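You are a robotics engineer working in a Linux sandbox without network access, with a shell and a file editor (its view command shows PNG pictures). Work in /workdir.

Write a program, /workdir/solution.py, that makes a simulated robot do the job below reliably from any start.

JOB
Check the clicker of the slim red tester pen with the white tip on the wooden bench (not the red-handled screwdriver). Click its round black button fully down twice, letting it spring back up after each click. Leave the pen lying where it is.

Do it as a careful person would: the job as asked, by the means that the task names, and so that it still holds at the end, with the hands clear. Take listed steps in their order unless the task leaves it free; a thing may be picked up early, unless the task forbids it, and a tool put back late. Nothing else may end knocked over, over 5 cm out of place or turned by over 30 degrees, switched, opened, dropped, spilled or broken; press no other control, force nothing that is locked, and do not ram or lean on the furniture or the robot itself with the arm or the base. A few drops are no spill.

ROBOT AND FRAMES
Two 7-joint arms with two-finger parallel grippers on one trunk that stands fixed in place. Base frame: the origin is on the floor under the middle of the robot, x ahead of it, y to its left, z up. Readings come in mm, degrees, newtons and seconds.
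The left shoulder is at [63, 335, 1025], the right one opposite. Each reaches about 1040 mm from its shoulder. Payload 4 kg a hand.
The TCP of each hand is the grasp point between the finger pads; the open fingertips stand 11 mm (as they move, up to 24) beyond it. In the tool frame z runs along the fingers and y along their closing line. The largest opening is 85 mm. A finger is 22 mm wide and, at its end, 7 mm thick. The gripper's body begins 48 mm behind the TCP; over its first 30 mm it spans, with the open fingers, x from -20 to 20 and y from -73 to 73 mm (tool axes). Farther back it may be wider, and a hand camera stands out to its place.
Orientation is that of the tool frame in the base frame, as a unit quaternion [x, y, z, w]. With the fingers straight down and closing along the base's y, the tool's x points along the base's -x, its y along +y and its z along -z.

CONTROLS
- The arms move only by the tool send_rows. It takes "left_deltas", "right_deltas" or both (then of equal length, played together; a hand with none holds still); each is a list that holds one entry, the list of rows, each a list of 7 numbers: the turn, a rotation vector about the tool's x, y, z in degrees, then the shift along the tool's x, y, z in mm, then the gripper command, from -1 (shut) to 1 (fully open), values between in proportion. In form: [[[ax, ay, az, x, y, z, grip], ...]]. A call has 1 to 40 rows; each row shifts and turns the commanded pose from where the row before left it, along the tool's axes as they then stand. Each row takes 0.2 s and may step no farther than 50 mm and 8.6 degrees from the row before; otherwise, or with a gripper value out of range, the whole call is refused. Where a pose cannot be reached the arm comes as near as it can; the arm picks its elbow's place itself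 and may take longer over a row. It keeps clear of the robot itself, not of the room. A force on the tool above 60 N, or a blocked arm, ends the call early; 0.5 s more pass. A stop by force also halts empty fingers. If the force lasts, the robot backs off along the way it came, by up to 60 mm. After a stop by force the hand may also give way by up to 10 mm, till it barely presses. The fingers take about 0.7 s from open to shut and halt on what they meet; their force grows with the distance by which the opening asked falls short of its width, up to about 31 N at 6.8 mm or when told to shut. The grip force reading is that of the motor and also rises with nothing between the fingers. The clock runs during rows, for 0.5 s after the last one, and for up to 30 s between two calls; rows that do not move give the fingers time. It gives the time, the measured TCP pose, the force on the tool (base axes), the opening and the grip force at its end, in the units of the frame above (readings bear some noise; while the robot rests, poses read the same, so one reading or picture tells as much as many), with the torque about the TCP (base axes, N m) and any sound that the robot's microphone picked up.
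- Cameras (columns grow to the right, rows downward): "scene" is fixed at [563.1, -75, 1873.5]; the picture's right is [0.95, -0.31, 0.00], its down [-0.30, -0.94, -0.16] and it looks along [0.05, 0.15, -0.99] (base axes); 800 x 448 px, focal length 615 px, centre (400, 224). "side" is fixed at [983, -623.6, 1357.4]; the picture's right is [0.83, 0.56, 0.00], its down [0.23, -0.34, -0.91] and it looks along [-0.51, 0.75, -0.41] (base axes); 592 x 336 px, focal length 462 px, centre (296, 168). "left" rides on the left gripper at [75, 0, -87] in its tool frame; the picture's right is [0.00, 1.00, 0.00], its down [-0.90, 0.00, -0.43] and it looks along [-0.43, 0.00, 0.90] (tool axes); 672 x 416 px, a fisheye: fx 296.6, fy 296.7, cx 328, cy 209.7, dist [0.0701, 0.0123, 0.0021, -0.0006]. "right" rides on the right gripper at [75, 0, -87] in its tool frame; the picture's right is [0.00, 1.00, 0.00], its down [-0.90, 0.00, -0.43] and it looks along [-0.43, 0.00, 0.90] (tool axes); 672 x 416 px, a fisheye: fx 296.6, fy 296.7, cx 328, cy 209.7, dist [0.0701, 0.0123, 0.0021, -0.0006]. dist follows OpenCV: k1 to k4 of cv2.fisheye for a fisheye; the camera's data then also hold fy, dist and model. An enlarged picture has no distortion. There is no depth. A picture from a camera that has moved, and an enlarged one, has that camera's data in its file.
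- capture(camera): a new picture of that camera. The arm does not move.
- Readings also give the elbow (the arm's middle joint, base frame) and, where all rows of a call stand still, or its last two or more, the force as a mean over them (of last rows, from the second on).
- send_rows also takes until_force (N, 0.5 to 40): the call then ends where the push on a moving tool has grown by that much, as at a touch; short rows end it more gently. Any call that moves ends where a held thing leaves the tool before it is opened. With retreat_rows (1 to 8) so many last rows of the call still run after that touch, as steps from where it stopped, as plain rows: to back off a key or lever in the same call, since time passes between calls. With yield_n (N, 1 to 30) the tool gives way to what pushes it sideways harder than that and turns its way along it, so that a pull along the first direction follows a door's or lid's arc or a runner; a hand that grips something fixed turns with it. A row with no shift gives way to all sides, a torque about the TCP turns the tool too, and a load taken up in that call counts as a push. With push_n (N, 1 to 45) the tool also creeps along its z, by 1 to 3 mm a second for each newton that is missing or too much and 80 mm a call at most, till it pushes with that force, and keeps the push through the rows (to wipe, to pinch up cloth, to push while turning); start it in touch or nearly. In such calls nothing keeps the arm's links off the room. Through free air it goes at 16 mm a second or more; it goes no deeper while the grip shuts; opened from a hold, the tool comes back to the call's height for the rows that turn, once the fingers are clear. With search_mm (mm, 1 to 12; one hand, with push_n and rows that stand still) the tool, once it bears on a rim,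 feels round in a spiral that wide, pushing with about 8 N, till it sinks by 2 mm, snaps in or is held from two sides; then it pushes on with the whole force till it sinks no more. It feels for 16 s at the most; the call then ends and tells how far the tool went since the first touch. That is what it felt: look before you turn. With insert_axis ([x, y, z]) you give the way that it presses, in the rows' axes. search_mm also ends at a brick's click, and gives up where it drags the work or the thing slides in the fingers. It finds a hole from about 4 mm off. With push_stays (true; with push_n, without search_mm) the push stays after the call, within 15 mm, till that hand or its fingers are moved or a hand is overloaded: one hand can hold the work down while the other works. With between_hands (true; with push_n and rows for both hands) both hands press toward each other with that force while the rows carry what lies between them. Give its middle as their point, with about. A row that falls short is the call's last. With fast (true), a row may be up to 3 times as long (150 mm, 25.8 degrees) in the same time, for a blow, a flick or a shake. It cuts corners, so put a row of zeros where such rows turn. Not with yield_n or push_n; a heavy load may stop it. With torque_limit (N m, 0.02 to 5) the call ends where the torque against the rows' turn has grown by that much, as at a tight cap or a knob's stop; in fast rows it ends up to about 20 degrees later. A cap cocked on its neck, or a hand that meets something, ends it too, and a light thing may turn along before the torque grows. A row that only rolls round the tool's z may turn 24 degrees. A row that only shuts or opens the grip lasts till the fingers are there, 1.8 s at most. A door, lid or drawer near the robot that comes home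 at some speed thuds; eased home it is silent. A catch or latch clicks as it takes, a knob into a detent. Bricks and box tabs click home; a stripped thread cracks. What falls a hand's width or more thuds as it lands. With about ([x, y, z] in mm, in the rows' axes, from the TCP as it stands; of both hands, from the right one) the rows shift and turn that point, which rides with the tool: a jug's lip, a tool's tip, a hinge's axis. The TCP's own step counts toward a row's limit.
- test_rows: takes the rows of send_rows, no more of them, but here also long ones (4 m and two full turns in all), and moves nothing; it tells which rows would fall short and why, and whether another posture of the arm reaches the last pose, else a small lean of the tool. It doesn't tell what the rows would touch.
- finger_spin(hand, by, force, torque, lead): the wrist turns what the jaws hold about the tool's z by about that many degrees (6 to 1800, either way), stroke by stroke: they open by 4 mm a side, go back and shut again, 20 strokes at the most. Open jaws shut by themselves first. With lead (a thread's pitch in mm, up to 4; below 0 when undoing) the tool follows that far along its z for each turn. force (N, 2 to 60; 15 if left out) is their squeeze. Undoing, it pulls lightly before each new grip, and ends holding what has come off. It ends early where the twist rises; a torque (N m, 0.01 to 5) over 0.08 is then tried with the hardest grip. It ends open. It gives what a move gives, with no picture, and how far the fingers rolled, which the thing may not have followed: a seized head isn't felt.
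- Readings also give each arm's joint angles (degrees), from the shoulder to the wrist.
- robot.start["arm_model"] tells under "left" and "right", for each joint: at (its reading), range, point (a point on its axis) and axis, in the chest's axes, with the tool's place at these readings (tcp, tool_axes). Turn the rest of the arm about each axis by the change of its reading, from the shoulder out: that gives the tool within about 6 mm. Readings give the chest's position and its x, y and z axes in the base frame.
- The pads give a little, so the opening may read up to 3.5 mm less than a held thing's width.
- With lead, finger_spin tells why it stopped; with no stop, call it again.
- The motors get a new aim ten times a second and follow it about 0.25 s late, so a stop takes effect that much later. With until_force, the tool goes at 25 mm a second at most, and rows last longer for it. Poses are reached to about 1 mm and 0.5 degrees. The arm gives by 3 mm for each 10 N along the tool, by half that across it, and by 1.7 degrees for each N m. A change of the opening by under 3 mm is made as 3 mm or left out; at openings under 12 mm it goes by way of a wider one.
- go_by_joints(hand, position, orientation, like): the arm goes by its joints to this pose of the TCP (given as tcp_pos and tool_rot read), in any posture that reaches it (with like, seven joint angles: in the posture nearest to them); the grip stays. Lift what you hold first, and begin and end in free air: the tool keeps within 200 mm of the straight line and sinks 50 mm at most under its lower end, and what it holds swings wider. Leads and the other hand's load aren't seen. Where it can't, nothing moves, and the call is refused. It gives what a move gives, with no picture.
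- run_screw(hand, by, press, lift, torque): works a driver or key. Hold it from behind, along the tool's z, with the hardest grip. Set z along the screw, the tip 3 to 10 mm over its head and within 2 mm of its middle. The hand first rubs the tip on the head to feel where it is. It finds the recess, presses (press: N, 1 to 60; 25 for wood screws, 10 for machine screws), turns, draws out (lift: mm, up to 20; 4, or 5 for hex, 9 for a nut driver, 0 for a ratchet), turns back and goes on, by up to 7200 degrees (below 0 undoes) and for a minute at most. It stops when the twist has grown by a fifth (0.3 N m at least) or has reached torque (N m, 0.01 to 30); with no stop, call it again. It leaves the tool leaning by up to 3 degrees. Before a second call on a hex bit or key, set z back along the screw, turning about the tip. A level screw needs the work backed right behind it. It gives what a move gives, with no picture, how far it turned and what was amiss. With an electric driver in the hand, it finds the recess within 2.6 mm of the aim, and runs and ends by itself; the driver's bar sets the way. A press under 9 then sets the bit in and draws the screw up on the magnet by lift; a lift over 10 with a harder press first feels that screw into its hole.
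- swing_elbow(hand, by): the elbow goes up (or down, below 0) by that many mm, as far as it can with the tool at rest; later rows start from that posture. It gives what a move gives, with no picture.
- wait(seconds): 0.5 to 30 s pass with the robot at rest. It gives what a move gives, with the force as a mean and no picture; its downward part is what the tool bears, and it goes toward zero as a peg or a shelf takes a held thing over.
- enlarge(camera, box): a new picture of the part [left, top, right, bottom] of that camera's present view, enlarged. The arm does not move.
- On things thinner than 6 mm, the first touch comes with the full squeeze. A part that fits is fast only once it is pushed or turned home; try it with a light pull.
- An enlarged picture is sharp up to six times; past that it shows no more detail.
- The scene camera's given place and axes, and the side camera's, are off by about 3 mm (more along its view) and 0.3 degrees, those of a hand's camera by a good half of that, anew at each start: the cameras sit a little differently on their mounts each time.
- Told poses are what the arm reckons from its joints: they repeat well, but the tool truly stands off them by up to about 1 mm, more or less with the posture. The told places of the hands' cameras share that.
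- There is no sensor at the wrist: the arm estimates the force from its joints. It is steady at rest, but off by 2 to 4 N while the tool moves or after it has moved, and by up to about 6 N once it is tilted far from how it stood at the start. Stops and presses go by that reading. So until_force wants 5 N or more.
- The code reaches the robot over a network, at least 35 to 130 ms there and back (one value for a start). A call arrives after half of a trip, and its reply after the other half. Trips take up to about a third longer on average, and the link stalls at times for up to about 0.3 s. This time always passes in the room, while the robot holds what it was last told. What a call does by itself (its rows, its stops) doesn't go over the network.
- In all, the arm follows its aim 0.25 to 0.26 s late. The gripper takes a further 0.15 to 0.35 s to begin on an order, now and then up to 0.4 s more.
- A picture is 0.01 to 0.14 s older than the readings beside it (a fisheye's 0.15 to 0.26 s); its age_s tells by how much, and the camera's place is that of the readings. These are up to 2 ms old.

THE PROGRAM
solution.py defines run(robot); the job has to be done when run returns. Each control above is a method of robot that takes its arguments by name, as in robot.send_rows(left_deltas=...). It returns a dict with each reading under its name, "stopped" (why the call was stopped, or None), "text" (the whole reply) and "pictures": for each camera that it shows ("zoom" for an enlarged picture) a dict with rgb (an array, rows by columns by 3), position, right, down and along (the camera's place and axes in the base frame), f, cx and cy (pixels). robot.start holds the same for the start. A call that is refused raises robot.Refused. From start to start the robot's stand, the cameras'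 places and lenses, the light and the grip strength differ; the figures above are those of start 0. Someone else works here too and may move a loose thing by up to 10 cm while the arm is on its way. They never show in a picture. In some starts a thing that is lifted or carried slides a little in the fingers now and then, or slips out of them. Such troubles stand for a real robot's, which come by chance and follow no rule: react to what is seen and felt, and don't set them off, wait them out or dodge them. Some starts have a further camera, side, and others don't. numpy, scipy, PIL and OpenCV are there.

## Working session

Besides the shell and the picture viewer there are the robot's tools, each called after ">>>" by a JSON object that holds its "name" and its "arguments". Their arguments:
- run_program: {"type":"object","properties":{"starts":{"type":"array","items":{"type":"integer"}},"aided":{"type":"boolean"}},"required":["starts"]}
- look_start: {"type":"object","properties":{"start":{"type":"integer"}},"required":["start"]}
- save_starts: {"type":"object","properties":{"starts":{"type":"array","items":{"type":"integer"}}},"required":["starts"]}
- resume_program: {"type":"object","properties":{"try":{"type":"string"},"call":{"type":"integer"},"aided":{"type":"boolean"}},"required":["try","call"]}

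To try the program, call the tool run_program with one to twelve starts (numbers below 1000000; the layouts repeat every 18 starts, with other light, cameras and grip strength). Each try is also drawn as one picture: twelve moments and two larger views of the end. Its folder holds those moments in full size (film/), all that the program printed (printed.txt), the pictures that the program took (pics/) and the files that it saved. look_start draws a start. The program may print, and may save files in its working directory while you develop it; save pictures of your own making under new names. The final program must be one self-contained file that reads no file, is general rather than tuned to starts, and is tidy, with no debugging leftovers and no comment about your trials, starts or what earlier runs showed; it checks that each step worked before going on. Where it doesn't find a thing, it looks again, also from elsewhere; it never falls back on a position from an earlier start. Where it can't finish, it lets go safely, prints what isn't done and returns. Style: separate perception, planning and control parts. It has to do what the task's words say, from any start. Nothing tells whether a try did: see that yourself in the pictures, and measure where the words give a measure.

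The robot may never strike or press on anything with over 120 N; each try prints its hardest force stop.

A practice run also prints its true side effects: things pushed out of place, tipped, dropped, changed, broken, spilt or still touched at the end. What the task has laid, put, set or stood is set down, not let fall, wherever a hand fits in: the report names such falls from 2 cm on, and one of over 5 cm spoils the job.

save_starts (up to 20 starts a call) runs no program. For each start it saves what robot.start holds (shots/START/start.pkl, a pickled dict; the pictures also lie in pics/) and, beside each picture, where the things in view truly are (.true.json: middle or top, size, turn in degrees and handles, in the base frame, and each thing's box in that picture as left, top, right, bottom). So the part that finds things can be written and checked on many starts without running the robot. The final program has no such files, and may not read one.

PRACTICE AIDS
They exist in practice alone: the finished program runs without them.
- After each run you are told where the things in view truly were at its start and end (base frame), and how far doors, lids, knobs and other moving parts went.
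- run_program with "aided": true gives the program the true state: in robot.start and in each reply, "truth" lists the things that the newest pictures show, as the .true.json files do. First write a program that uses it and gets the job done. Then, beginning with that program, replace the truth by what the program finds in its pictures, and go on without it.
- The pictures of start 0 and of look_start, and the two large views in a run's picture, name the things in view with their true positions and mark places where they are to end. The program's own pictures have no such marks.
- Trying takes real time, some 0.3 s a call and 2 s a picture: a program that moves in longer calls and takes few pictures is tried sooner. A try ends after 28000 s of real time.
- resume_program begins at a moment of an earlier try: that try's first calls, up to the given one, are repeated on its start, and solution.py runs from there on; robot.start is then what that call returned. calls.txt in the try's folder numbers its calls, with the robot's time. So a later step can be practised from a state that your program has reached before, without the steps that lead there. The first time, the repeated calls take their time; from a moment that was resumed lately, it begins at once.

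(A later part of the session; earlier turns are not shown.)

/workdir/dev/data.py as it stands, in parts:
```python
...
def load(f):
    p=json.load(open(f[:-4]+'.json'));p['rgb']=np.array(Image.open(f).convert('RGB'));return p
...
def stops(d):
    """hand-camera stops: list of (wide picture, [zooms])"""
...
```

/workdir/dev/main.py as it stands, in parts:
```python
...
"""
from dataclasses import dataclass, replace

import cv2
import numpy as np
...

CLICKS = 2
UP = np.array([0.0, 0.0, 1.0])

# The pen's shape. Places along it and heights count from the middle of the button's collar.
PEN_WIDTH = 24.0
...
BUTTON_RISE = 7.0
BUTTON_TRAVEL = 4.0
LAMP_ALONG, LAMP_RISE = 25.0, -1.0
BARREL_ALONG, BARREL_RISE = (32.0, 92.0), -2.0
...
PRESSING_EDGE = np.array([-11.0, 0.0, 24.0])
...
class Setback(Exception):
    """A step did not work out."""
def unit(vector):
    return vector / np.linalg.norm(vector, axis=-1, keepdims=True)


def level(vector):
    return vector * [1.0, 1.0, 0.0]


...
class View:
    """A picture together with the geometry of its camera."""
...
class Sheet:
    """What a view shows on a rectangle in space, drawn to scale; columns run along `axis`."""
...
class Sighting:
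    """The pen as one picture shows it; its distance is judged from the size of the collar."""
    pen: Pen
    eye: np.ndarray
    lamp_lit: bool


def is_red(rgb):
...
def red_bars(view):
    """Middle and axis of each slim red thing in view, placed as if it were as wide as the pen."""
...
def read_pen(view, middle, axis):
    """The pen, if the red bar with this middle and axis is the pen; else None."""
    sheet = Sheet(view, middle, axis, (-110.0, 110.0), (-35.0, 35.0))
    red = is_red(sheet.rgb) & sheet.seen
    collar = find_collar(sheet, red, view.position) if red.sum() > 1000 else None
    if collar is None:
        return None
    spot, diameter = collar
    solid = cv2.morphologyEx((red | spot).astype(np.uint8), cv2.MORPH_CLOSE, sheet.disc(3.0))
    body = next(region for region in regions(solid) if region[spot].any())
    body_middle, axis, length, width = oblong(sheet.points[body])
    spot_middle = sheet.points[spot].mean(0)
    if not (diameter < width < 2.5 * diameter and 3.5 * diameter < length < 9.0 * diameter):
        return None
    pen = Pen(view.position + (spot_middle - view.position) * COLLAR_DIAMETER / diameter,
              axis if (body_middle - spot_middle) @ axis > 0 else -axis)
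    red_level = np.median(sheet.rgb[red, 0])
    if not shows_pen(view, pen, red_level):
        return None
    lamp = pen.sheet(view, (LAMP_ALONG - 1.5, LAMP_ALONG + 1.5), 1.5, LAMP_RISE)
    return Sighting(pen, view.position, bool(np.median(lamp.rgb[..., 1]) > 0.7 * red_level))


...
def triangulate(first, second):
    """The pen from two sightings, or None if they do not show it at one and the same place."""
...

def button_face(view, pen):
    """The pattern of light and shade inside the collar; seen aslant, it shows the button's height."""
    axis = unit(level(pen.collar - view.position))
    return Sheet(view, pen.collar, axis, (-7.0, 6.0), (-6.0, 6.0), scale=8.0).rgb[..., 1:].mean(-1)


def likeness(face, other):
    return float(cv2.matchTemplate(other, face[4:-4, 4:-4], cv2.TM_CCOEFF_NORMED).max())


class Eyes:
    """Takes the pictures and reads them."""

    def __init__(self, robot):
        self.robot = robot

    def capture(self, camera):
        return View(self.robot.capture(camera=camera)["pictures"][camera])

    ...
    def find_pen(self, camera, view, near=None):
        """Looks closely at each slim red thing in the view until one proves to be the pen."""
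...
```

```bash
cd /workdir && cat dev/collect.py && cat dev/data.py && cat dev/t3.py && cat dev/t4.py && ls runs
```

```text
# ---- data collection
def rows_to(p0,R0,p1,R1,grip,step=40,turn=8):
    rv=(R0.inv()*R1).as_rotvec(degrees=True)
    n=int(max(1,np.ceil(np.linalg.norm(p1-p0)/step),np.ceil(np.linalg.norm(rv)/turn)))
    rows=[];Rk=R0
    for k in range(n):
        rows.append([*map(float,rv/n),*map(float,Rk.inv().apply((p1-p0)/n)),grip]);Rk=Rk*Rotation.from_rotvec(rv/n,degrees=True)
    return rows
def run(robot):
    import pickle
    R=Rotation;s=robot.start;eyes=Eyes(robot);log=[]
    def truthB(r): return np.array([t for t in r['truth'] if t['name']=='volt stick button'][0]['handles'][0])
    try: B=truthB(s)
    except IndexError: B=None
    for cam in ('scene','side'):
        if cam in s['pictures']:
            v=View(s['pictures'][cam]);g=eyes.find_pen(cam,v)
            print(cam,len(red_bars(v)),g and (np.round(g.pen.button-B,1),np.round(np.degrees(np.arctan2(*g.pen.axis[1::-1])),1),g.lamp_lit))
    sh=np.array([63,-330,1025.]);h=unit(level(B-sh));th=np.radians(35)
    z=np.sin(th)*h-np.cos(th)*UP;x=np.cos(th)*h+np.sin(th)*UP;y=np.cross(z,x)
    Rt=R.from_matrix(np.c_[x,y,z]);edge=Rt.apply(PRESSING_EDGE)
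    r=robot.send_rows(right_deltas=[[[0,0,0,0,0,0,-1]]])
    goal=B-edge-130*h+170*UP
    r=robot.go_by_joints(hand='right',position=goal.tolist(),orientation=Rt.as_quat().tolist(),like=[21,35,0,70,0,45,0])
    for name,off in [('S',None),('A',(-87,70,55)),('B',(-87,0,25)),('H',(0,0,25)),('B2',(-87,0,25))]:
        if off:
            tgt=B-edge+off[0]*h+off[1]*y+off[2]*UP
            r=robot.send_rows(right_deltas=[rows_to(goal,Rt,tgt,Rt,-1)+[[0,0,0,0,0,0,-1]]]);goal=tgt
        c=robot.capture(camera='right');v=View(c['pictures']['right'])
        try: B1=truthB(c)
        except IndexError: B1=B
        if np.abs(B1-B).max()>2: print('MOVED',name,B1-B)
        B=B1
        p=np.array(r['right_tcp_pos']);Rm=R.from_quat(r['right_tool_rot'])
        g=eyes.find_pen('right',v,B) if name!='H' else None
        e=p+Rm.apply(VISIBLE_EDGE)
        zf=eyes.enlarge('right',v,[e+Rm.apply([a,b,0]) for a in(-16,16) for b in(-22,22)]) if name in('B','H','S') else None
        zb=eyes.enlarge('right',v,[B+[a,b,-7] for a in(-18,18) for b in(-18,18)]) if name in('A','B','B2') else None
        fs=zf and fingertip_shift(zf,e,Rm)
        print(name,np.round(p-goal,1),g and (np.round(g.pen.button-B,1),np.round(np.degrees(np.arctan2(*g.pen.axis[1::-1])),1),g.lamp_lit),fs and (np.round(fs[0],1),round(fs[1],2)))
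        log.append(dict(name=name,B=B,p=p,q=r['right_tool_rot'],sight=g and (g.pen.collar,g.pen.axis,g.eye),fs=fs))
    pickle.dump(log,open('log.pkl','wb'))
import sys,pickle,json,glob,numpy as np,cv2,os
from PIL import Image
sys.path.insert(0,'dev')
def load(f):
    p=json.load(open(f[:-4]+'.json'));p['rgb']=np.array(Image.open(f).convert('RGB'));return p
def pics(d): return [(os.path.basename(f)[:-4],load(f)) for f in sorted(glob.glob(d+'/pics/*.png'))]
def stops(d):
    """hand-camera stops: list of (wide picture, [zooms])"""
    out=[]
    for n,p in pics(d):
        if n.startswith('000'): continue
        if n.endswith(('right','left')): out.append((p,[]))
        elif out: out[-1][1].append(p)
    return out
from data import *
from main import *
np.set_printoptions(suppress=True,precision=1,linewidth=200)
E=[]
for i in range(1,13):
    d=f'runs/009_start{i}';log=pickle.load(open(d+'/log.pkl','rb'));st=stops(d);B=log[0]['B'];P=pics(d)
    def best(wide,zooms):
        o=[]
        for b in red_bars(View(wide)):
            for z in zooms:
                g=read_pen(View(z),*b)
                if g: o.append(g);break
        assert len(o)<2
        return o[0] if o else None
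    line=f'{i} '
    for cam in('scene','side'):
        w=dict(P)['000_'+cam];g=best(w,[p for n,p in P if 'zoom' in n and p['position']==w['position']])
        line+=f"{cam} {g and g.pen.button-B} "
    G=[best(w,z[:1]) for w,z in st]
    line+=' '.join(f"{l['name']} {g and g.pen.button-B}" for l,g in zip(log,G) if l['name'] in 'SAB')
    print(line)
    F=[]
    for k in (0,2,3):
        Rm=Rotation.from_quat(log[k]['q']);e=log[k]['p']+Rm.apply(VISIBLE_EDGE)
        F.append(fingertip_shift(View(st[k][1][-2 if k==2 else -1]),e,Rm))
    t=[triangulate(G[1],G[k]) for k in(2,4)]
    f=np.median([x for x in F if x is not None],0)
    h=unit(level(B-[63,-330,0]));M=np.array([h,np.cross(UP,h),UP])
    c=[M@(x.button-B-Rm.apply(f)) for x in t if x];E+=c
    print('    fingers',*F,' stereo',*[x and M@(x.button-B) for x in t],' corrected',*c)
print(np.mean(E,0),np.std(E,0))
from data import *
from main import *
rows=[]
for i in range(1,13):
    d=f'runs/009_start{i}';st=stops(d)
    def best(wide,zooms):
        for b in red_bars(View(wide)):
            g=read_pen(View(zooms[0]),*b)
            if g: return g
    G=[best(*s) for s in st]
    pens=[triangulate(G[1],G[k]) for k in(2,4)]
    V=[View(st[k][1][-1]) for k in(2,4)]
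    F=[button_face(v,p) for v,p in zip(V,pens)]
    # synthetic stuck button: its top pasted 4 mm lower
    v,p=V[1],pens[1];ax=unit(level(p.collar-v.position));t=np.linalg.norm(level(p.collar-v.position))/(v.position-p.collar)[2]
    sh=Sheet(v,p.collar,ax,(-7.,6.),(-6.,6.),scale=8.);top=Sheet(v,p.collar+4*UP,ax,(-7.,6.),(-6.,6.),scale=8.).rgb[...,1:].mean(-1)
    r=lambda z:np.linalg.norm(sh.points-(p.collar+z*t*ax),axis=-1)
    neg=F[1].copy();ring=np.median(F[1][(r(2)>7)&(r(2)<8.5)&(r(6)>7)])
    neg[(r(6)<6.3)&(r(2)>6.5)]=ring;neg[(r(2)<6.5)&(r(2)>6)]=np.percentile(F[1],2);m=r(2.3)<6;neg[m]=top[m]
    print(i,round(likeness(*F),2),'synthetic stuck',round(likeness(F[0],neg),2))
    rows.append(np.vstack([cv2.normalize(x,None,0,255,cv2.NORM_MINMAX) for x in F+[neg]]))
Image.fromarray(np.hstack(rows).astype(np.uint8)).save('dev/z.png')
002_start0
003_start0
004_start0
005_start0
006_start0
009_start1
009_start10
009_start11
009_start12
009_start2
009_start3
009_start4
009_start5
009_start6
009_start7
009_start8
009_start9
```

View /workdir/start0/pics/000_scene.png

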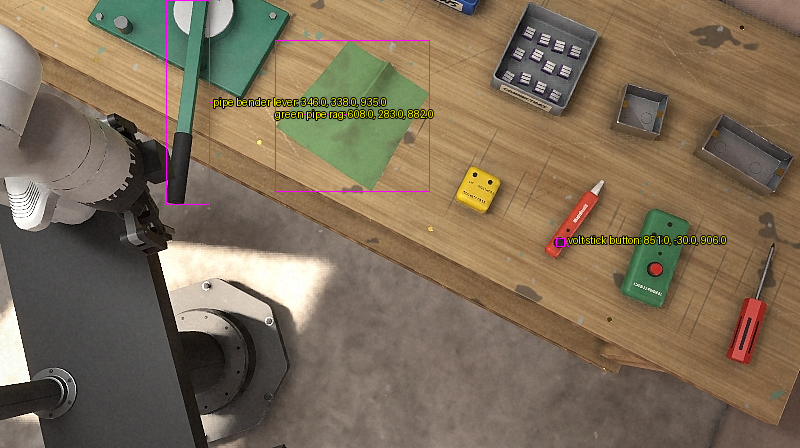

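View /workdir/dev/z.png

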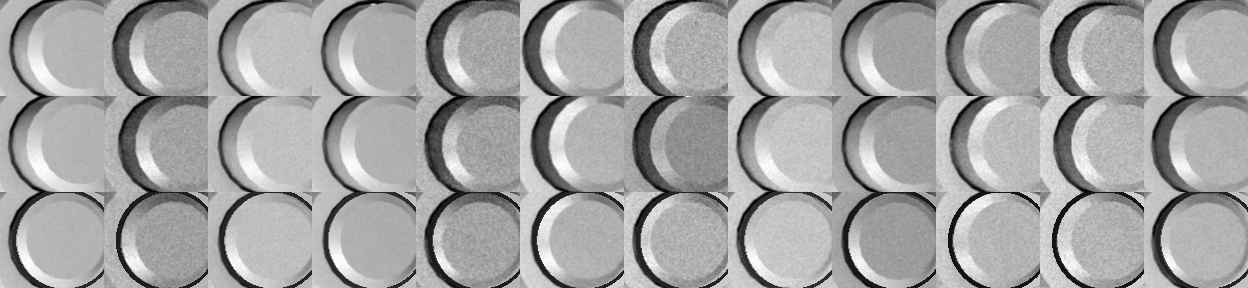

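```bash
cd /workdir && ls runs/009_start6 runs/009_start6/pics runs/006_start0 runs/006_start0/pics; cat runs/006_start0/printed.txt | head -80; cat runs/009_start6/calls.txt
```

```text
runs/006_start0:
calls.txt
film
film.png
pics
printed.txt
solution.py

runs/006_start0/pics:
000_left.json
000_left.png
000_right.json
000_right.png
000_scene.json
000_scene.png
000_side.json
000_side.png
005_right.json
005_right.png

runs/009_start6:
calls.txt
film
film.png
log.pkl
pics
printed.txt
solution.py

runs/009_start6/pics:
000_left.json
000_left.png
000_right.json
000_right.png
000_scene.json
000_scene.png
000_side.json
000_side.png
001_zoom.json
001_zoom.png
002_zoom.json
002_zoom.png
003_zoom.json
003_zoom.png
007_right.json
007_right.png
008_zoom.json
008_zoom.png
009_zoom.json
009_zoom.png
011_right.json
011_right.png
012_zoom.json
012_zoom.png
013_zoom.json
013_zoom.png
015_right.json
015_right.png
016_zoom.json
016_zoom.png
017_zoom.json
017_zoom.png
018_zoom.json
018_zoom.png
021_right.json
021_right.png
022_zoom.json
022_zoom.png
024_right.json
024_right.png
025_zoom.json
025_zoom.png
026_zoom.json
026_zoom.png
9.1 [ 734.40845825  -74.3876428  1064.96898986] [734.8, -74.7, 1064.3] [0.938, 0.173, 0.296, -0.056] [20.9, 33.8, 0.8, 66.5, -1.3, 44.6, 1.1] []
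(0, 0) [-0.3  0.3  7.5] [ 0.2  0.2 -3.2] [-0.8  0.2  4. ] 3.7 2.7 stopped in row 11 (right hand): the force on the tool changed by as much as was asked; the commanded pose now lies on the row's line, as far along as the tool got ['heard: click', "stopped in row 11 (right hand): the force on the tool changed by as much as was asked; the commanded pose now lies on the row's line, as far along as the tool got"]
       [895.0, 1.0, 890.0] 35.0 []
(0, 0) [-0.9  0.5  8.3] [ 0.5 -0.2 -2.9] [-0.4 -0.1  2.6] 3.5 2.8 stopped in row 12 (right hand): the force on the tool changed by as much as was asked; the commanded pose now lies on the row's line, as far along as the tool got ['heard: click', "stopped in row 12 (right hand): the force on the tool changed by as much as was asked; the commanded pose now lies on the row's line, as far along as the tool got"]
       [895.0, 1.0, 890.0] 35.0 []
(2, 0) [1.4 0.  8.4] [ 3.3 -0.1 -2.7] [0.6 1.3 2.8] 3.3 3.0 stopped in row 12 (right hand): the force on the tool changed by as much as was asked; the commanded pose now lies on the row's line, as far along as the tool got True
       [895.0, 0.0, 890.0] 35.0 []
(-2, 0) [-2.5  0.5  8.1] [-1.3  0.5 -2.7] [0.2 0.1 4.4] 3.2 2.6 stopped in row 10 (right hand): the force on the tool changed by as much as was asked; the commanded pose now lies on the row's line, as far along as the tool got True
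       [895.0, 1.0, 890.0] 35.0 []
(4, 0) [4.5 0.5 8.2] [ 4.8  0.5 -3.2] [0.7 0.3 3.4] 3.7 2.6 stopped in row 11 (right hand): the force on the tool changed by as much as was asked; the commanded pose now lies on the row's line, as far along as the tool got True
       [895.0, 0.0, 890.0] 35.0 []
(-4, 0) [-3.2  0.3  9. ] [-2.7 -0.1 -3.2] [-1.4 -1.6  2.4] 3.6 2.8 stopped in row 11 (right hand): the force on the tool changed by as much as was asked; the commanded pose now lies on the row's line, as far along as the tool got True
       [895.0, 0.0, 890.0] 35.0 []
(6, 0) [ 5.1 -0.2  7.4] [ 6.9 -0.5 -2.8] [ 0.7 -0.4  1.6] 3.3 3.0 stopped in row 12 (right hand): the force on the tool changed by as much as was asked; the commanded pose now lies on the row's line, as far along as the tool got True
       [892.0, -1.0, 890.0] 35.0 []
(-6, 0) [-6.5  0.   8.6] [-5.7 -0.  -3.6] [-1.5 -0.4  2.1] 3.0 3.1 stopped in row 13 (right hand): the force on the tool changed by as much as was asked; the commanded pose now lies on the row's line, as far along as the tool got True
       [894.0, -1.0, 890.0] 35.0 []
(8, 0) [7.3 0.3 6.8] [ 8.   0.5 -8.4] [-0.3  1.2  2.4] -0.0 3.2 stopped in row 13 (right hand): the force on the tool changed by as much as was asked; the commanded pose now lies on the row's line, as far along as the tool got False
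       [889.0, -3.0, 890.0] 34.0 []
(-8, 0) [-7.1  0.1  7.9] [-7.3 -0.5 -4.6] [-2.2 -0.4  0.7] 3.1 3.0 stopped in row 12 (right hand): the force on the tool changed by as much as was asked; the commanded pose now lies on the row's line, as far along as the tool got True
       [891.0, -2.0, 890.0] 34.0 []
(-10, 0) [-9.2 -0.   7.6] [-8.9  0.1 -6.4] [-0.8 -0.3  1.7] 2.6 3.1 stopped in row 13 (right hand): the force on the tool changed by as much as was asked; the commanded pose now lies on the row's line, as far along as the tool got True
       [893.0, -1.0, 890.0] 34.0 []
(0, 4) [0.  4.6 7.6] [ 1.  5. -3.] [ 0.9 -0.6  1.8] 3.4 2.9 stopped in row 12 (right hand): the force on the tool changed by as much as was asked; the commanded pose now lies on the row's line, as far along as the tool got True
       [892.0, 0.0, 890.0] 34.0 []
(0, -4) [ 0.4 -3.5  7.9] [ 1.3 -3.8 -2.9] [0.  0.4 2.3] 3.4 2.9 stopped in row 12 (right hand): the force on the tool changed by as much as was asked; the commanded pose now lies on the row's line, as far along as the tool got True
       [892.0, 0.0, 890.0] 34.0 []
(0, 7) [0.1 6.9 7.8] [ 1.2  6.5 -3.2] [-0.6  0.2  2.1] 3.4 3.0 stopped in row 12 (right hand): the force on the tool changed by as much as was asked; the commanded pose now lies on the row's line, as far along as the tool got True
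       [892.0, 0.0, 890.0] 34.0 []
(0, -7) [ 0.6 -6.6  7.6] [ 1.6 -8.  -3.9] [0.  0.7 2. ] 3.9 3.2 stopped in row 13 (right hand): the force on the tool changed by as much as was asked; the commanded pose now lies on the row's line, as far along as the tool got True
       [893.0, -2.0, 890.0] 35.0 []
(0, 10) [-0.9  9.   7.5] [ 0.  10.  -3.4] [1.2 0.  1.5] 3.8 3.0 stopped in row 13 (right hand): the force on the tool changed by as much as was asked; the commanded pose now lies on the row's line, as far along as the tool got True
       [889.0, 10.0, 890.0] 24.0 []
(0, -10) [ -0.3 -10.    8.2] [  0.8 -10.4 -15.4] [-0.6  1.2  4.5] -0.0 3.3 None True
       [890.0, 5.0, 890.0] 28.0 []
1 0.1 s enlarge
2 0.3 s enlarge
3 0.6 s enlarge
4 2.2 s send_rows
5 10.5 s go_by_joints
6 10.6 s capture
7 10.6 s enlarge
8 10.8 s enlarge
9 12.4 s send_rows
10 12.5 s capture
11 12.6 s enlarge
12 12.8 s enlarge
13 13.9 s send_rows
14 14.0 s capture
15 14.1 s enlarge
16 14.2 s enlarge
17 14.3 s enlarge
18 15.9 s send_rows
19 15.9 s capture
20 16.0 s enlarge
21 17.4 s send_rows
22 17.4 s capture
23 17.5 s enlarge
24 17.7 s enlarge
```

```bash
cd /workdir && cat > dev/t5.py <<'EOF'
from data import *
from main import *
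import main
def face(view,pen,rise=0):
    axis = unit(level(pen.collar - view.position))
    return Sheet(view, pen.collar+rise*UP, axis, (-8.0, 7.0), (-6.0, 6.0), scale=8.0)
def like(a,b,m=12):
    a,b=[cv2.GaussianBlur(x,(0,0),1.5) for x in(a,b)]
    return float(cv2.matchTemplate(b,a[m:-m,m:-m],cv2.TM_CCOEFF_NORMED).max())
rows=[]
for i in range(1,13):
    d=f'runs/009_start{i}';st=stops(d)
    def best(wide,zooms):
        for b in red_bars(View(wide)):
            g=read_pen(View(zooms[0]),*b)
            if g: return g
    G=[best(*s) for s in st]
    pens=[triangulate(G[1],G[k]) for k in(2,4)]
    V=[View(st[k][1][-1]) for k in(2,4)]
    F=[face(v,p).rgb[...,1:].mean(-1) for v,p in zip(V,pens)]
    v,p=V[1],pens[1];ax=unit(level(p.collar-v.position));t=np.linalg.norm(level(p.collar-v.position))/(v.position-p.collar)[2]
    sh=face(v,p);top=face(v,p,4).rgb[...,1:].mean(-1)
    r=lambda z:np.linalg.norm(sh.points-(p.collar+z*t*ax),axis=-1)
    neg=F[1].copy();ring=np.median(F[1][(r(2)>7)&(r(2)<8.5)&(r(6)>7)])
    neg[(r(6)<6.3)&(r(2)>6.5)]=ring;neg[(r(2)<6.5)&(r(2)>6)]=np.percentile(F[1],2);m=r(2.3)<6;neg[m]=top[m]
    print(i,round(like(*F),2),'synthetic stuck',round(like(F[0],neg),2), np.round(pens[0].collar-pens[1].collar,1))
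EOF
python dev/t5.py
```

```text
1 1.0 synthetic stuck 0.79 [-0.7 -0.9  1.4]
2 1.0 synthetic stuck 0.61 [0.5 0.1 1. ]
3 1.0 synthetic stuck 0.77 [-0.2 -0.3  0.7]
4 0.99 synthetic stuck 0.69 [-0.5 -0.9  2.1]
5 0.99 synthetic stuck 0.69 [-0.2 -0.4  0.6]
6 1.0 synthetic stuck 0.53 [ 0.4 -0.2  2.1]
7 0.99 synthetic stuck 0.66 [-0.5 -0.6  0.8]
8 1.0 synthetic stuck 0.81 [-0.2 -0.3  0.6]
9 0.99 synthetic stuck 0.71 [-0.   0.1 -0.3]
10 1.0 synthetic stuck 0.55 [-0.  -0.5  2. ]
11 0.99 synthetic stuck 0.52 [-0.3 -0.9  2.1]
12 1.0 synthetic stuck 0.77 [ 0.1 -0.   0.4]
```

```bash
cd /workdir && python - <<'EOF'
import pickle,numpy as np
np.set_printoptions(suppress=True,precision=2,linewidth=200)
for n in (0,7):
    s=pickle.load(open(f'shots/{n}/start.pkl','rb'))
    print({k:v for k,v in s.items() if k not in('pictures','arm_model','text')})
    for h in('left','right'):
        print(h,s['arm_model'][h])
print(s['arm_model'].keys())
EOF
python dev/t3.py | head -30
```

```text
{'stopped': None, 'clock': 0.0, 'left_tcp_pos': [344.2, 152.1, 1176.4], 'left_tool_rot': [-0.001, 1.0, 0.0, 0.0], 'left_contact_force': [0.0, 0.0, 0.0], 'left_ft_torque': [0.0, 0.0, 0.0], 'left_width': 85.3, 'left_grasp_force': 0.1, 'left_joint angles': [32.3, 3.2, 0.6, 79.3, 0.0, 97.5, 148.2], 'left_elbow': [83.1, 322.1, 1445.1], 'right_tcp_pos': [396.6, -233.5, 1124.9], 'right_tool_rot': [0.001, 1.0, 0.001, 0.0], 'right_contact_force': [0.0, 0.0, 0.0], 'right_ft_torque': [0.0, 0.0, 0.0], 'right_width': 85.3, 'right_grasp_force': 0.1, 'right_joint angles': [128.7, -24.7, 83.7, 88.5, 24.5, 93.9, 136.1], 'right_elbow': [174.9, -456.1, 1410.1], 'chest position': [-0.0, 0.0, 1024.6], 'chest axes': [[1.0, 0.0, 0.0], [0.0, 1.0, 0.0], [0.0, 0.0, 1.0]]}
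left {'at': [32.33, 3.19, 0.56, 79.29, 0.0, 97.51, 148.17], 'range': [[-175.0, 175.0], [-126.0, 126.0], [-175.0, 175.0], [2.0, 145.0], [-175.0, 175.0], [-117.0, 117.0], [-175.0, 175.0]], 'point': [[60.0, 330.0, -128.4], [62.9, 334.5, 0.0], [76.2, 333.7, 210.1], [82.7, 322.0, 420.1], [255.0, 207.7, 447.4], [344.2, 152.3, 461.2], [344.2, 152.2, 293.8]], 'axis': [[0.0, 0.0, -1.0], [0.5348, 0.845, 0.0], [0.0471, -0.0298, 0.9984], [0.5266, 0.8501, 0.0005], [0.8428, -0.5221, 0.1309], [0.5266, 0.8501, 0.0006], [0.0005, 0.0004, -1.0]], 'slides': [False, False, False, False, False, False, False], 'tcp': [344.3, 152.2, 151.7], 'tool_axes': [[-1.0, -0.0009, -0.0005], [-0.0009, 1.0, 0.0004], [0.0005, 0.0004, -1.0]]}
right {'at': [128.7, -24.67, 83.68, 88.49, 24.46, 93.92, 136.08], 'range': [[-175.0, 175.0], [-126.0, 126.0], [-175.0, 175.0], [2.0, 145.0], [-175.0, 175.0], [-117.0, 117.0], [-175.0, 175.0]], 'point': [[60.0, -330.0, -128.4], [64.2, -326.6, 0.0], [124.1, -391.2, 191.2], [174.8, -455.7, 385.0], [320.7, -307.7, 402.2], [396.8, -234.4, 409.6], [396.7, -233.8, 242.1]], 'axis': [[0.0, 0.0, 1.0], [-0.7805, -0.6252, 0.0], [-0.261, 0.3258, -0.9087], [-0.6506, 0.6361, 0.4149], [-0.7198, -0.6907, -0.0698], [-0.6925, 0.7214, 0.0021], [0.0003, -0.0026, 1.0]], 'slides': [False, False, False, False, False, False, False], 'tcp': [396.6, -233.4, 100.1], 'tool_axes': [[-1.0, 0.0017, 0.0003], [0.0017, 1.0, 0.0026], [-0.0003, 0.0026, -1.0]]}
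{'stopped': None, 'clock': 0.0, 'left_tcp_pos': [433.3, 154.2, 1101.2], 'left_tool_rot': [0.0, 1.0, 0.0, 0.0], 'left_contact_force': [0.0, 0.0, 0.0], 'left_ft_torque': [0.0, 0.0, 0.0], 'left_width': 85.2, 'left_grasp_force': 0.0, 'left_joint angles': [-0.8, 16.9, -36.0, 79.6, 9.9, 86.6, 145.3], 'left_elbow': [178.9, 338.1, 1428.1], 'right_tcp_pos': [340.4, -158.5, 1179.4], 'right_tool_rot': [-0.001, 1.0, 0.001, -0.001], 'right_contact_force': [0.0, 0.0, 0.0], 'right_ft_torque': [0.0, 0.0, 0.0], 'right_width': 85.2, 'right_grasp_force': 0.1, 'right_joint angles': [30.2, 2.4, -1.0, 79.6, -0.1, 98.0, 148.9], 'right_elbow': [78.1, -326.1, 1444.9], 'chest position': [0.0, 0.1, 1024.7], 'chest axes': [[1.0, 0.0, 0.0], [0.0, 1.0, 0.0], [0.0, 0.0, 1.0]]}
left {'at': [-0.75, 16.95, -36.04, 79.64, 9.9, 86.58, 145.29], 'range': [[-175.0, 175.0], [-126.0, 126.0], [-175.0, 175.0], [2.0, 145.0], [-175.0, 175.0], [-117.0, 117.0], [-175.0, 175.0]], 'point': [[60.0, 330.0, -128.4], [59.9, 335.4, 0.0], [121.2, 342.6, 201.2], [179.0, 338.2, 403.6], [346.5, 214.6, 392.2], [433.4, 154.2, 385.8], [433.3, 154.1, 218.4]], 'axis': [[0.0, 0.0, -1.0], [-0.0131, 0.9999, 0.0], [0.2915, 0.0038, 0.9566], [0.5521, 0.8159, -0.1715], [0.8208, -0.568, -0.0599], [0.569, 0.8223, 0.0001], [-0.0001, 0.0002, -1.0]], 'slides': [False, False, False, False, False, False, False], 'tcp': [433.3, 154.2, 76.3], 'tool_axes': [[-1.0, -0.0004, 0.0001], [-0.0004, 1.0, 0.0002], [-0.0001, 0.0002, -1.0]]}
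right {'at': [30.17, 2.42, -1.02, 79.58, -0.06, 98.0, 148.9], 'range': [[-175.0, 175.0], [-126.0, 126.0], [-175.0, 175.0], [2.0, 145.0], [-175.0, 175.0], [-117.0, 117.0], [-175.0, 175.0]], 'point': [[60.0, -330.0, -128.4], [62.7, -334.6, 0.0], [73.6, -335.7, 210.2], [77.9, -325.8, 420.4], [251.2, -213.5, 449.4], [340.9, -159.0, 464.1], [340.6, -158.6, 296.7]], 'axis': [[0.0, 0.0, 1.0], [-0.5025, 0.8646, 0.0], [-0.0365, -0.0212, -0.9991], [-0.5179, 0.8555, 0.0008], [-0.8472, -0.5127, -0.1392], [-0.518, 0.8554, 0.0018], [0.0009, -0.0015, 1.0]], 'slides': [False, False, False, False, False, False, False], 'tcp': [340.5, -158.4, 154.6], 'tool_axes': [[-1.0, -0.0017, 0.0009], [-0.0017, 1.0, 0.0016], [-0.0009, 0.0015, -1.0]]}
dict_keys(['left', 'right'])
1 scene [ -2.2   2.3 -30. ] side None S [ 2.   2.1 -0.8] A [1.  0.6 2.2] B [ 1.8  2.1 -0.4]
    fingers [ 1.8 -1.6  1.1] [ 1.6 -1.8  1. ] [ 2.  -1.5  1.2]  stereo [ 2.6  1.4 -0.8] [ 3.6  2.  -2.2]  corrected [ 0.5 -0.2 -1. ] [ 1.5  0.4 -2.4]
2 scene [ 0.9 -3.8  1.1] side None S [ 0.7  3.3 -5.4] A [-0.7  2.6 -1.6] B [-0.1  2.3 -2.8]
    fingers [-0.5 -2.  -0.3] [-0.3 -1.7 -0.2] [-0.6 -2.1 -0.4]  stereo [-0.4  2.1 -0.2] [-0.8  2.2 -1.2]  corrected [ 0.2  0.1 -0.1] [-0.2  0.2 -1.2]
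3 scene [  5.4  -1.1 -21. ] side None S [ 2.5 -1.2  1. ] A [ 1.  -1.8  5.6] B [ 1.6 -1.5  5.2]
    fingers [0.3 1.7 0.2] [0.4 2.2 0.3] [-0.2  1.3 -0.1]  stereo [ 0.6 -2.   5.8] [ 0.9 -1.7  5.2]  corrected [ 0.3 -0.3  5.8] [ 0.6 -0.   5.1]
4 scene [  3.4   3.3 -17.4] side None S [ 1.  -2.5 -6.1] A [-0.2 -2.7 -3. ] B [ 0.3 -2.8 -3.5]
    fingers [-0.8  1.6 -0.5] [-0.8  1.5 -0.5] [-0.6  1.3 -0.4]  stereo [-1.2 -2.7 -2.2] [-0.5 -2.1 -4.2]  corrected [-0.3 -1.2 -2.1] [ 0.4 -0.6 -4.2]
5 scene [-1.7  2.6 -1.9] side None S [ 3.2 -0.5 -4. ] A [ 1.2 -1.1 -0.4] B [ 1.9 -0.3 -1.8]
    fingers [0.7 0.5 0.4] [0.8 0.8 0.5] [0.8 0.7 0.5]  stereo [ 1.4 -1.1 -1.4] [ 1.8 -0.8 -2. ]  corrected [ 0.5 -0.4 -1.4] [ 0.9 -0.1 -2. ]
6 scene [  5.    0.6 -23.8] side None S [ 1.8  1.1 -1. ] A [0.5 0.5 2.9] B [2.  1.5 1.5]
    fingers [ 0.3 -0.8  0.2] [ 1.1 -1.1  0.7] [ 0.2 -0.6  0.1]  stereo [1.8 0.7 2.8] [1.4 1.  0.8]  corrected [ 1.4 -0.1  2.8] [1.  0.2 0.7]
7 scene [-7.1  1.5  1.3] side [-25.7  40.  -41.4] S [-1.2 -1.2 -0.2] A [-1.1 -0.7  0.4] B [-0.8 -0.9 -0.1]
    fingers [-1.   1.3 -0.6] [-0.8  1.5 -0.5] [-1.   1.6 -0.6]  stereo [-1.5 -0.5  1. ] [-0.9 -0.2  0.2]  corrected [-0.3  1.   1.1] [0.3 1.3 0.3]
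8 scene [  0.9  -1.9 -18.8] side [-67.6  45.9 -73.1] S [ 2.   0.9 -0.4] A [ 0.6 -0.7  4.7] B [1.6 0.4 1.7]
    fingers [0.9 0.9 0.5] [1.  1.2 0.6] [0.9 1.  0.5]  stereo [ 1.  -0.3  3. ] [ 1.3 -0.1  2.4]  corrected [0.  0.7 2.9] [0.3 0.9 2.3]
9 scene [4.2 1.4 4.5] side [ -6.8  42.5 -36.9] S [-3.1 -1.   2. ] A [-3.2 -2.4  4.4] B [-2.6 -1.2  2.2]
    fingers [-2.1 -0.3 -1.2] [-2.1 -0.5 -1.2] [-1.7 -0.2 -1. ]  stereo [-2.8 -0.2  1.9] [-2.8 -0.3  2.2]  corrected [-0.4 -0.5  2.1] [-0.4 -0.6  2.4]
10 scene [ -5.8   2.3 -16.9] side None S [ 2.4 -1.6 -2.2] A [ 0.5 -2.   0.2] B [ 0.8 -1.7  0.8]
    fingers [ 0.   1.1 -0. ] [ 0.   0.9 -0. ] [-0.2  0.5 -0.1]  stereo [ 0.4 -1.9  0.4] [ 0.6 -1.4 -1.6]  corrected [ 0.4 -1.   0.4] [ 0.6 -0.5 -1.6]
11 scene [  4.9   0.4 -21.3] side None S [-1.2  1.8  0.6] A [-2.2  0.5  4.1] B [-1.5  1.   3. ]
    fingers [-0.2 -1.6 -0.1] [-0.2 -0.9 -0.1] [-0.3 -1.4 -0.2]  stereo [-1.4  1.5  3.8] [-0.8  2.2  1.8]  corrected [-1.2  0.1  3.9] [-0.6  0.8  1.8]
12 scene [ 0.  -0.4 -5.6] side None S [ 3.4  0.3 -6.3] A [ 1.8  0.6 -2.9] B [ 3.   0.6 -3.8]
    fingers [ 1.8 -0.5  1.1] [ 1.6 -0.1  1. ] [1.6 0.4 1. ]  stereo [ 1.8 -0.4 -1.2] [ 1.7 -0.4 -1.6]  corrected [-0.1 -0.6 -1.3] [-0.2 -0.5 -1.7]
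[ 0.2 -0.   0.5] [0.6 0.6 2.5]
```

View /workdir/start0/pics/000_side.png

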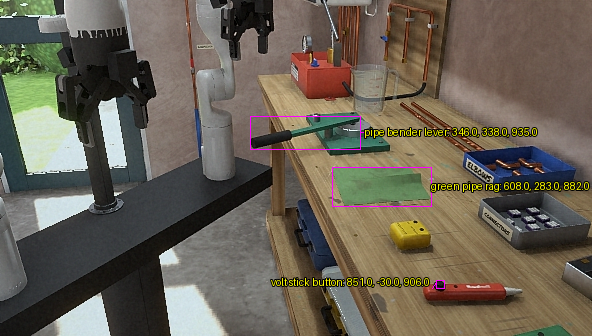

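View /workdir/runs/009_start6/film.png

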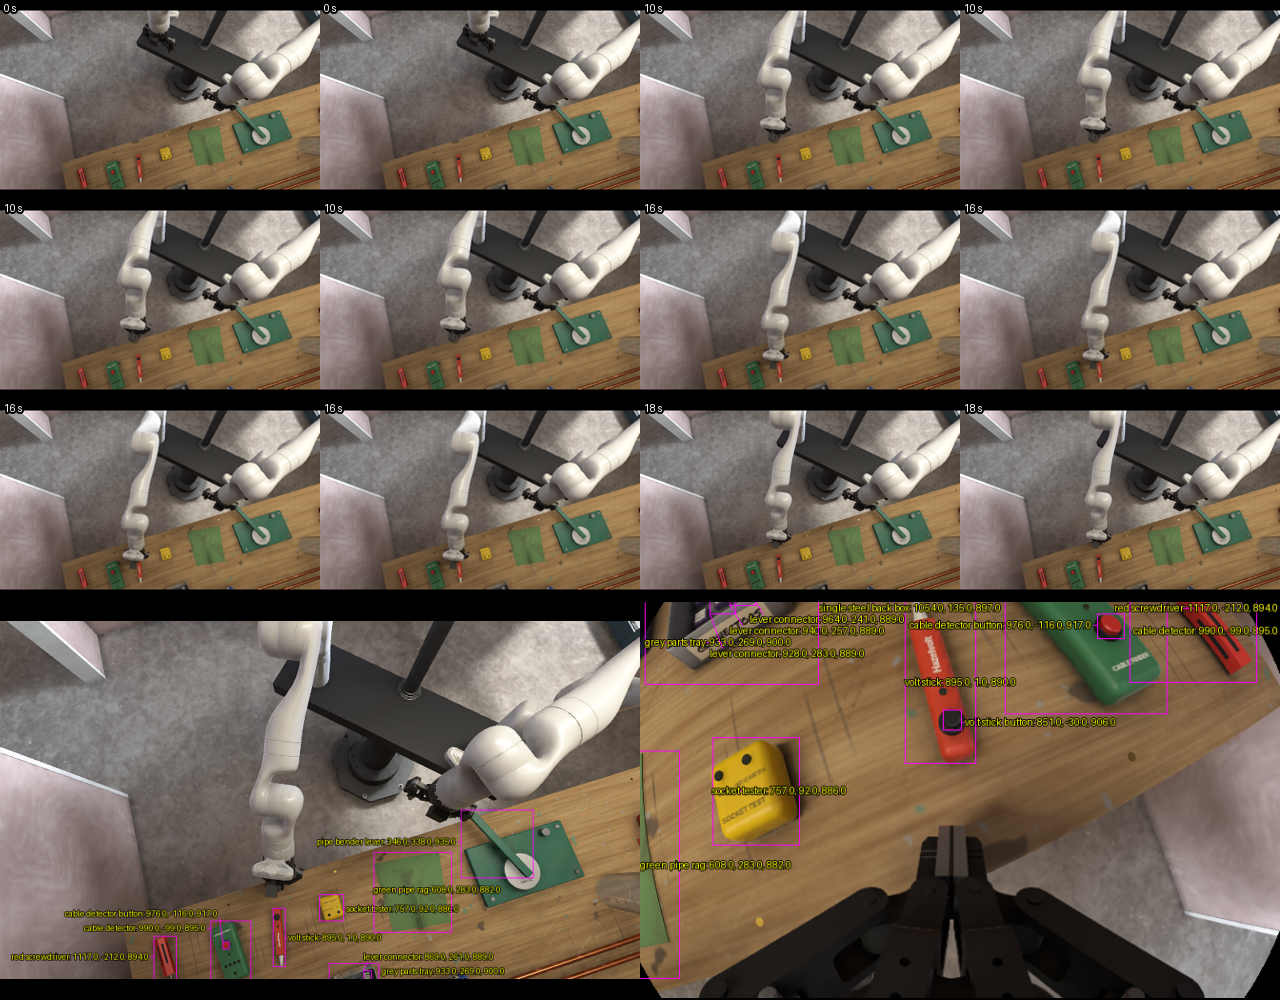

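```bash
cd /workdir && cp dev/main.py dev/main_perception_only.py && python - <<'EOF'
s=open('dev/main.py').read()
s=s.replace('''from dataclasses import dataclass, replace

import cv2''','''from collections import Counter
from dataclasses import dataclass, replace

import cv2''')
s=s.replace('''CLICKS = 2
UP =''','''CLICKS = 2
ATTEMPTS = 8
HANDS = ("right", "left")
UP =''')
s=s.replace('''BUTTON_TRAVEL = 4.0
''','')
s=s.replace('''    eye: np.ndarray
    lamp_lit: bool
''','''    eye: np.ndarray
    red_level: float
    lamp_lit: bool
''')
s=s.replace("Sighting(pen, view.position, bool(","Sighting(pen, view.position, red_level, bool(")
a=s.index('def button_face');b=s.index('class Eyes')
s=s[:a]+'''def button_face(view, pen):
    """The pattern of light and shade inside the collar; seen aslant, it shows the button's height."""
    sheet = Sheet(view, pen.collar, unit(level(pen.collar - view.position)), (-8.0, 7.0), (-6.0, 6.0), scale=8.0)
    return cv2.GaussianBlur(sheet.rgb[..., 1:].mean(-1), (0, 0), 1.5)


def same_face(face, other):
    """Whether two patterns show the button at the same height."""
    return cv2.matchTemplate(other, face[12:-12, 12:-12], cv2.TM_CCOEFF_NORMED).max() > 0.88


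'''+s[b:]
s+='''

# --------------------------------------------------------------------------------- planning

# Stations of the pressing edge from the button's top: ahead, to the left and up.
SURVEY = np.array([-130.0, 0.0, 170.0])
ASIDE = np.array([-87.0, 70.0, 55.0])
BEHIND = np.array([-87.0, 0.0, 25.0])
HOVER = np.array([0.0, 0.0, 25.0])
TOUCH = np.zeros(3)
PLAN_RADIUS = 25.0

LEANS = range(35, 56)
LOOKOUT_LEAN, LOOKOUT_RADIUS, LOOKOUT_BEARINGS = 45.0, 550.0, (25.0, -15.0)


@dataclass
class Limb:
    """The measures of one arm."""
    hand: str
    shoulder: np.ndarray
    wrist_reach: float
    hand_length: float
    swing_sense: float

    @classmethod
    def of(cls, start, hand):
        model = start["arm_model"][hand]
        shoulder, elbow, wrist = np.array(model["point"])[[1, 3, 5]]
        return cls(hand, start["chest position"] + shoulder @ np.array(start["chest axes"]),
                   0.96 * (np.linalg.norm(elbow - shoulder) + np.linalg.norm(wrist - elbow)),
                   np.linalg.norm(model["tcp"] - wrist), np.sign(model["axis"][0][2]))


@dataclass
class Stance:
    """An arm stretched out along `ahead`, its fingers leaning forward and its camera on top."""
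    limb: Limb
    ahead: np.ndarray
    lean: float

    @property
    def rotation(self):
        sin, cos = np.sin(np.radians(self.lean)), np.cos(np.radians(self.lean))
        x, z = cos * self.ahead + sin * UP, sin * self.ahead - cos * UP
        return Rotation.from_matrix(np.c_[x, np.cross(z, x), z])

    @property
    def joints(self):
        """Rough joint angles: the elbow up and the wrist untwisted, far from all limits."""
        bearing = np.degrees(np.arctan2(self.ahead[1], self.ahead[0]))
        return [float(self.limb.swing_sense * bearing), 35.0, 0.0, 70.0, 0.0, 45.0, 0.0]

    def tcp_at(self, pen, station):
        edge = pen.button + station @ np.array([self.ahead, np.cross(UP, self.ahead), UP])
        return edge - self.rotation.apply(PRESSING_EDGE)

    def reaches(self, pen):
        wrist = self.tcp_at(pen, TOUCH) - self.rotation.apply([0.0, 0.0, self.limb.hand_length])
        return np.linalg.norm(wrist - self.limb.shoulder) < self.limb.wrist_reach


def plan_stance(limbs, pen, faults):
    """The most upright stance in line with the pen; a hand that failed twice lets the other try."""
    stances = [Stance(limb, unit(level(pen.button - limb.shoulder)), lean) for limb in limbs for lean in LEANS]
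    stances = [stance for stance in stances if stance.reaches(pen)]
    if not stances:
        raise Setback("the pen lies out of reach")
    return min(stances, key=lambda s: (faults[s.limb.hand] // 2, s.lean - 10.0 * s.ahead @ pen.axis))


def plan_lookouts(limb, height):
    """Stances and TCP positions from which this hand's camera sweeps the space before the robot."""
    for bearing in np.radians(LOOKOUT_BEARINGS) * -np.sign(limb.shoulder[1]):
        ahead = np.array([np.cos(bearing), np.sin(bearing), 0.0])
        yield Stance(limb, ahead, LOOKOUT_LEAN), level(limb.shoulder) + LOOKOUT_RADIUS * ahead + height * UP


# ---------------------------------------------------------------------------------- control

SHUT = -1.0
TRAVEL_STEP, ARRIVAL = 25.0, 3.0
GUARD_FORCE = 25.0
PUSH_STEP, PUSH_DEPTH = 3.0, 15.0
# The button is at its stop once the fingers sink no more although the arm is told to go so much
# lower that it pushes with over twice the force of the button's spring.
STOP_SINK, STOP_LAG = 0.6, 8.0


class Arm:
    """Moves one hand with its fingers shut. `aim` and `attitude` are the pose it was last told."""

    def __init__(self, robot, hand):
        self.robot, self.hand = robot, hand
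        self.read(robot.start)
        self.aim, self.attitude = self.position, self.rotation
        self.home = (self.position, self.rotation, robot.start[f"{hand}_joint angles"])
        self.at_home = True
        self.clicks_heard = 0

    def read(self, reply):
        self.position = np.array(reply[f"{self.hand}_tcp_pos"], float)
        self.rotation = Rotation.from_quat(reply[f"{self.hand}_tool_rot"])
        self.opening = reply[f"{self.hand}_width"]

    def call(self, control, **arguments):
        """Runs a control and tells whether it went to its end."""
        try:
            reply = control(**arguments)
        except self.robot.Refused as refusal:
            raise Setback(f"the {self.hand} arm refused a move ({refusal})") from refusal
        self.read(reply)
        self.clicks_heard += any(line.startswith("heard") and "click" in line for line in reply["text"].splitlines())
        if reply["stopped"] or "out of reach" in reply["text"]:
            self.aim = self.position
            return False
        return True

    def send(self, target, step, **options):
        """Goes straight toward the target and rests for a row."""
        shift = self.attitude.inv().apply(target - self.aim)
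        count = int(np.clip(np.ceil(np.linalg.norm(shift) / step - 1e-6), 1, 39))
        rows = [[0.0, 0.0, 0.0, *(shift / count).tolist(), SHUT]] * count + [[0.0] * 6 + [SHUT]]
        self.aim = target
        return self.call(self.robot.send_rows, **{f"{self.hand}_deltas": [rows]}, **options)

    def check_arrival(self, target):
        if np.linalg.norm(self.position - target) > ARRIVAL:
            raise Setback(f"the {self.hand} hand did not get where it was sent")

    def shut(self):
        if self.opening > 5.0:
            self.call(self.robot.send_rows, **{f"{self.hand}_deltas": [[[0.0] * 6 + [SHUT]]]})
        if self.opening > 5.0:
            raise Setback(f"the {self.hand} fingers did not shut")

    def swing_to(self, position, rotation, joints):
        """Goes by the joints, through free air."""
        arrived = self.call(self.robot.go_by_joints, hand=self.hand, position=position.tolist(),
                            orientation=rotation.as_quat().tolist(), like=list(joints))
        self.aim, self.attitude = (position, rotation) if arrived else (self.position, self.rotation)
        self.at_home = False
        self.check_arrival(position)

    def go_home(self):
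        if not self.at_home:
            self.swing_to(*self.home)
            self.at_home = True

    def move_to(self, target):
        self.send(target, TRAVEL_STEP)
        self.check_arrival(target)

    def feel_to(self, target):
        """Goes slowly, and stops at a touch."""
        self.send(target, TRAVEL_STEP, until_force=GUARD_FORCE / 2)
        self.check_arrival(target)

    def rise_to(self, height):
        if self.position[2] < height - ARRIVAL:
            self.move_to(level(self.aim) + height * UP)

    def push_down(self, top):
        """Pushes straight down on what stands at `top`; tells whether that came to a hard stop."""
        target = top - 2 * PUSH_STEP * UP
        while self.position[2] > top[2] - PUSH_DEPTH:
            height = self.position[2]
            if not self.send(target, PUSH_STEP, until_force=GUARD_FORCE):
                return False
            if height - self.position[2] < STOP_SINK and self.position[2] - target[2] > STOP_LAG:
                return True
            target = target - PUSH_STEP * UP
        return False


# -------------------------------------------------------------------------------------- job

class PenMoved(Setback):
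    """The pen no longer lies where the plan has it."""


@dataclass
class Inspection:
    """The pen as measured from close by."""
    pen: Pen
    face: np.ndarray
    red_level: float
    lamp_lit: bool


@dataclass
class Press:
    """What was seen before a press, and what was heard and felt during it."""
    before: Inspection
    heard: bool = False
    bottomed: bool = False


class Job:
    def __init__(self, robot):
        self.start = robot.start
        self.eyes = Eyes(robot)
        self.limbs = [Limb.of(robot.start, hand) for hand in HANDS]
        self.arms = {hand: Arm(robot, hand) for hand in HANDS}
        self.finger_shifts = {hand: [] for hand in HANDS}
        self.faults = Counter()
        self.pen = None
        self.unchecked_press = None
        self.presses = []

    def search(self):
        """Finds the pen with the fixed cameras, else with the hands' cameras from several places."""
        for arm in self.arms.values():
            arm.go_home()
        for camera in ("scene", "side"):
            sighting = camera in self.start["pictures"] and self.eyes.find_pen(camera, self.eyes.capture(camera))
            if sighting:
                return sighting.pen
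        height = max(arm.position[2] for arm in self.arms.values())
        for limb in self.limbs:
            arm = self.arms[limb.hand]
            for stance, position in plan_lookouts(limb, height):
                arm.shut()
                arm.swing_to(position, stance.rotation, stance.joints)
                sighting = self.eyes.find_pen(arm.hand, self.eyes.capture(arm.hand))
                if sighting:
                    return sighting.pen
            arm.go_home()
        raise Setback("the pen was not found")
'''
open('dev/main.py','w').write(s)
EOF
```

```text
(no output)
```

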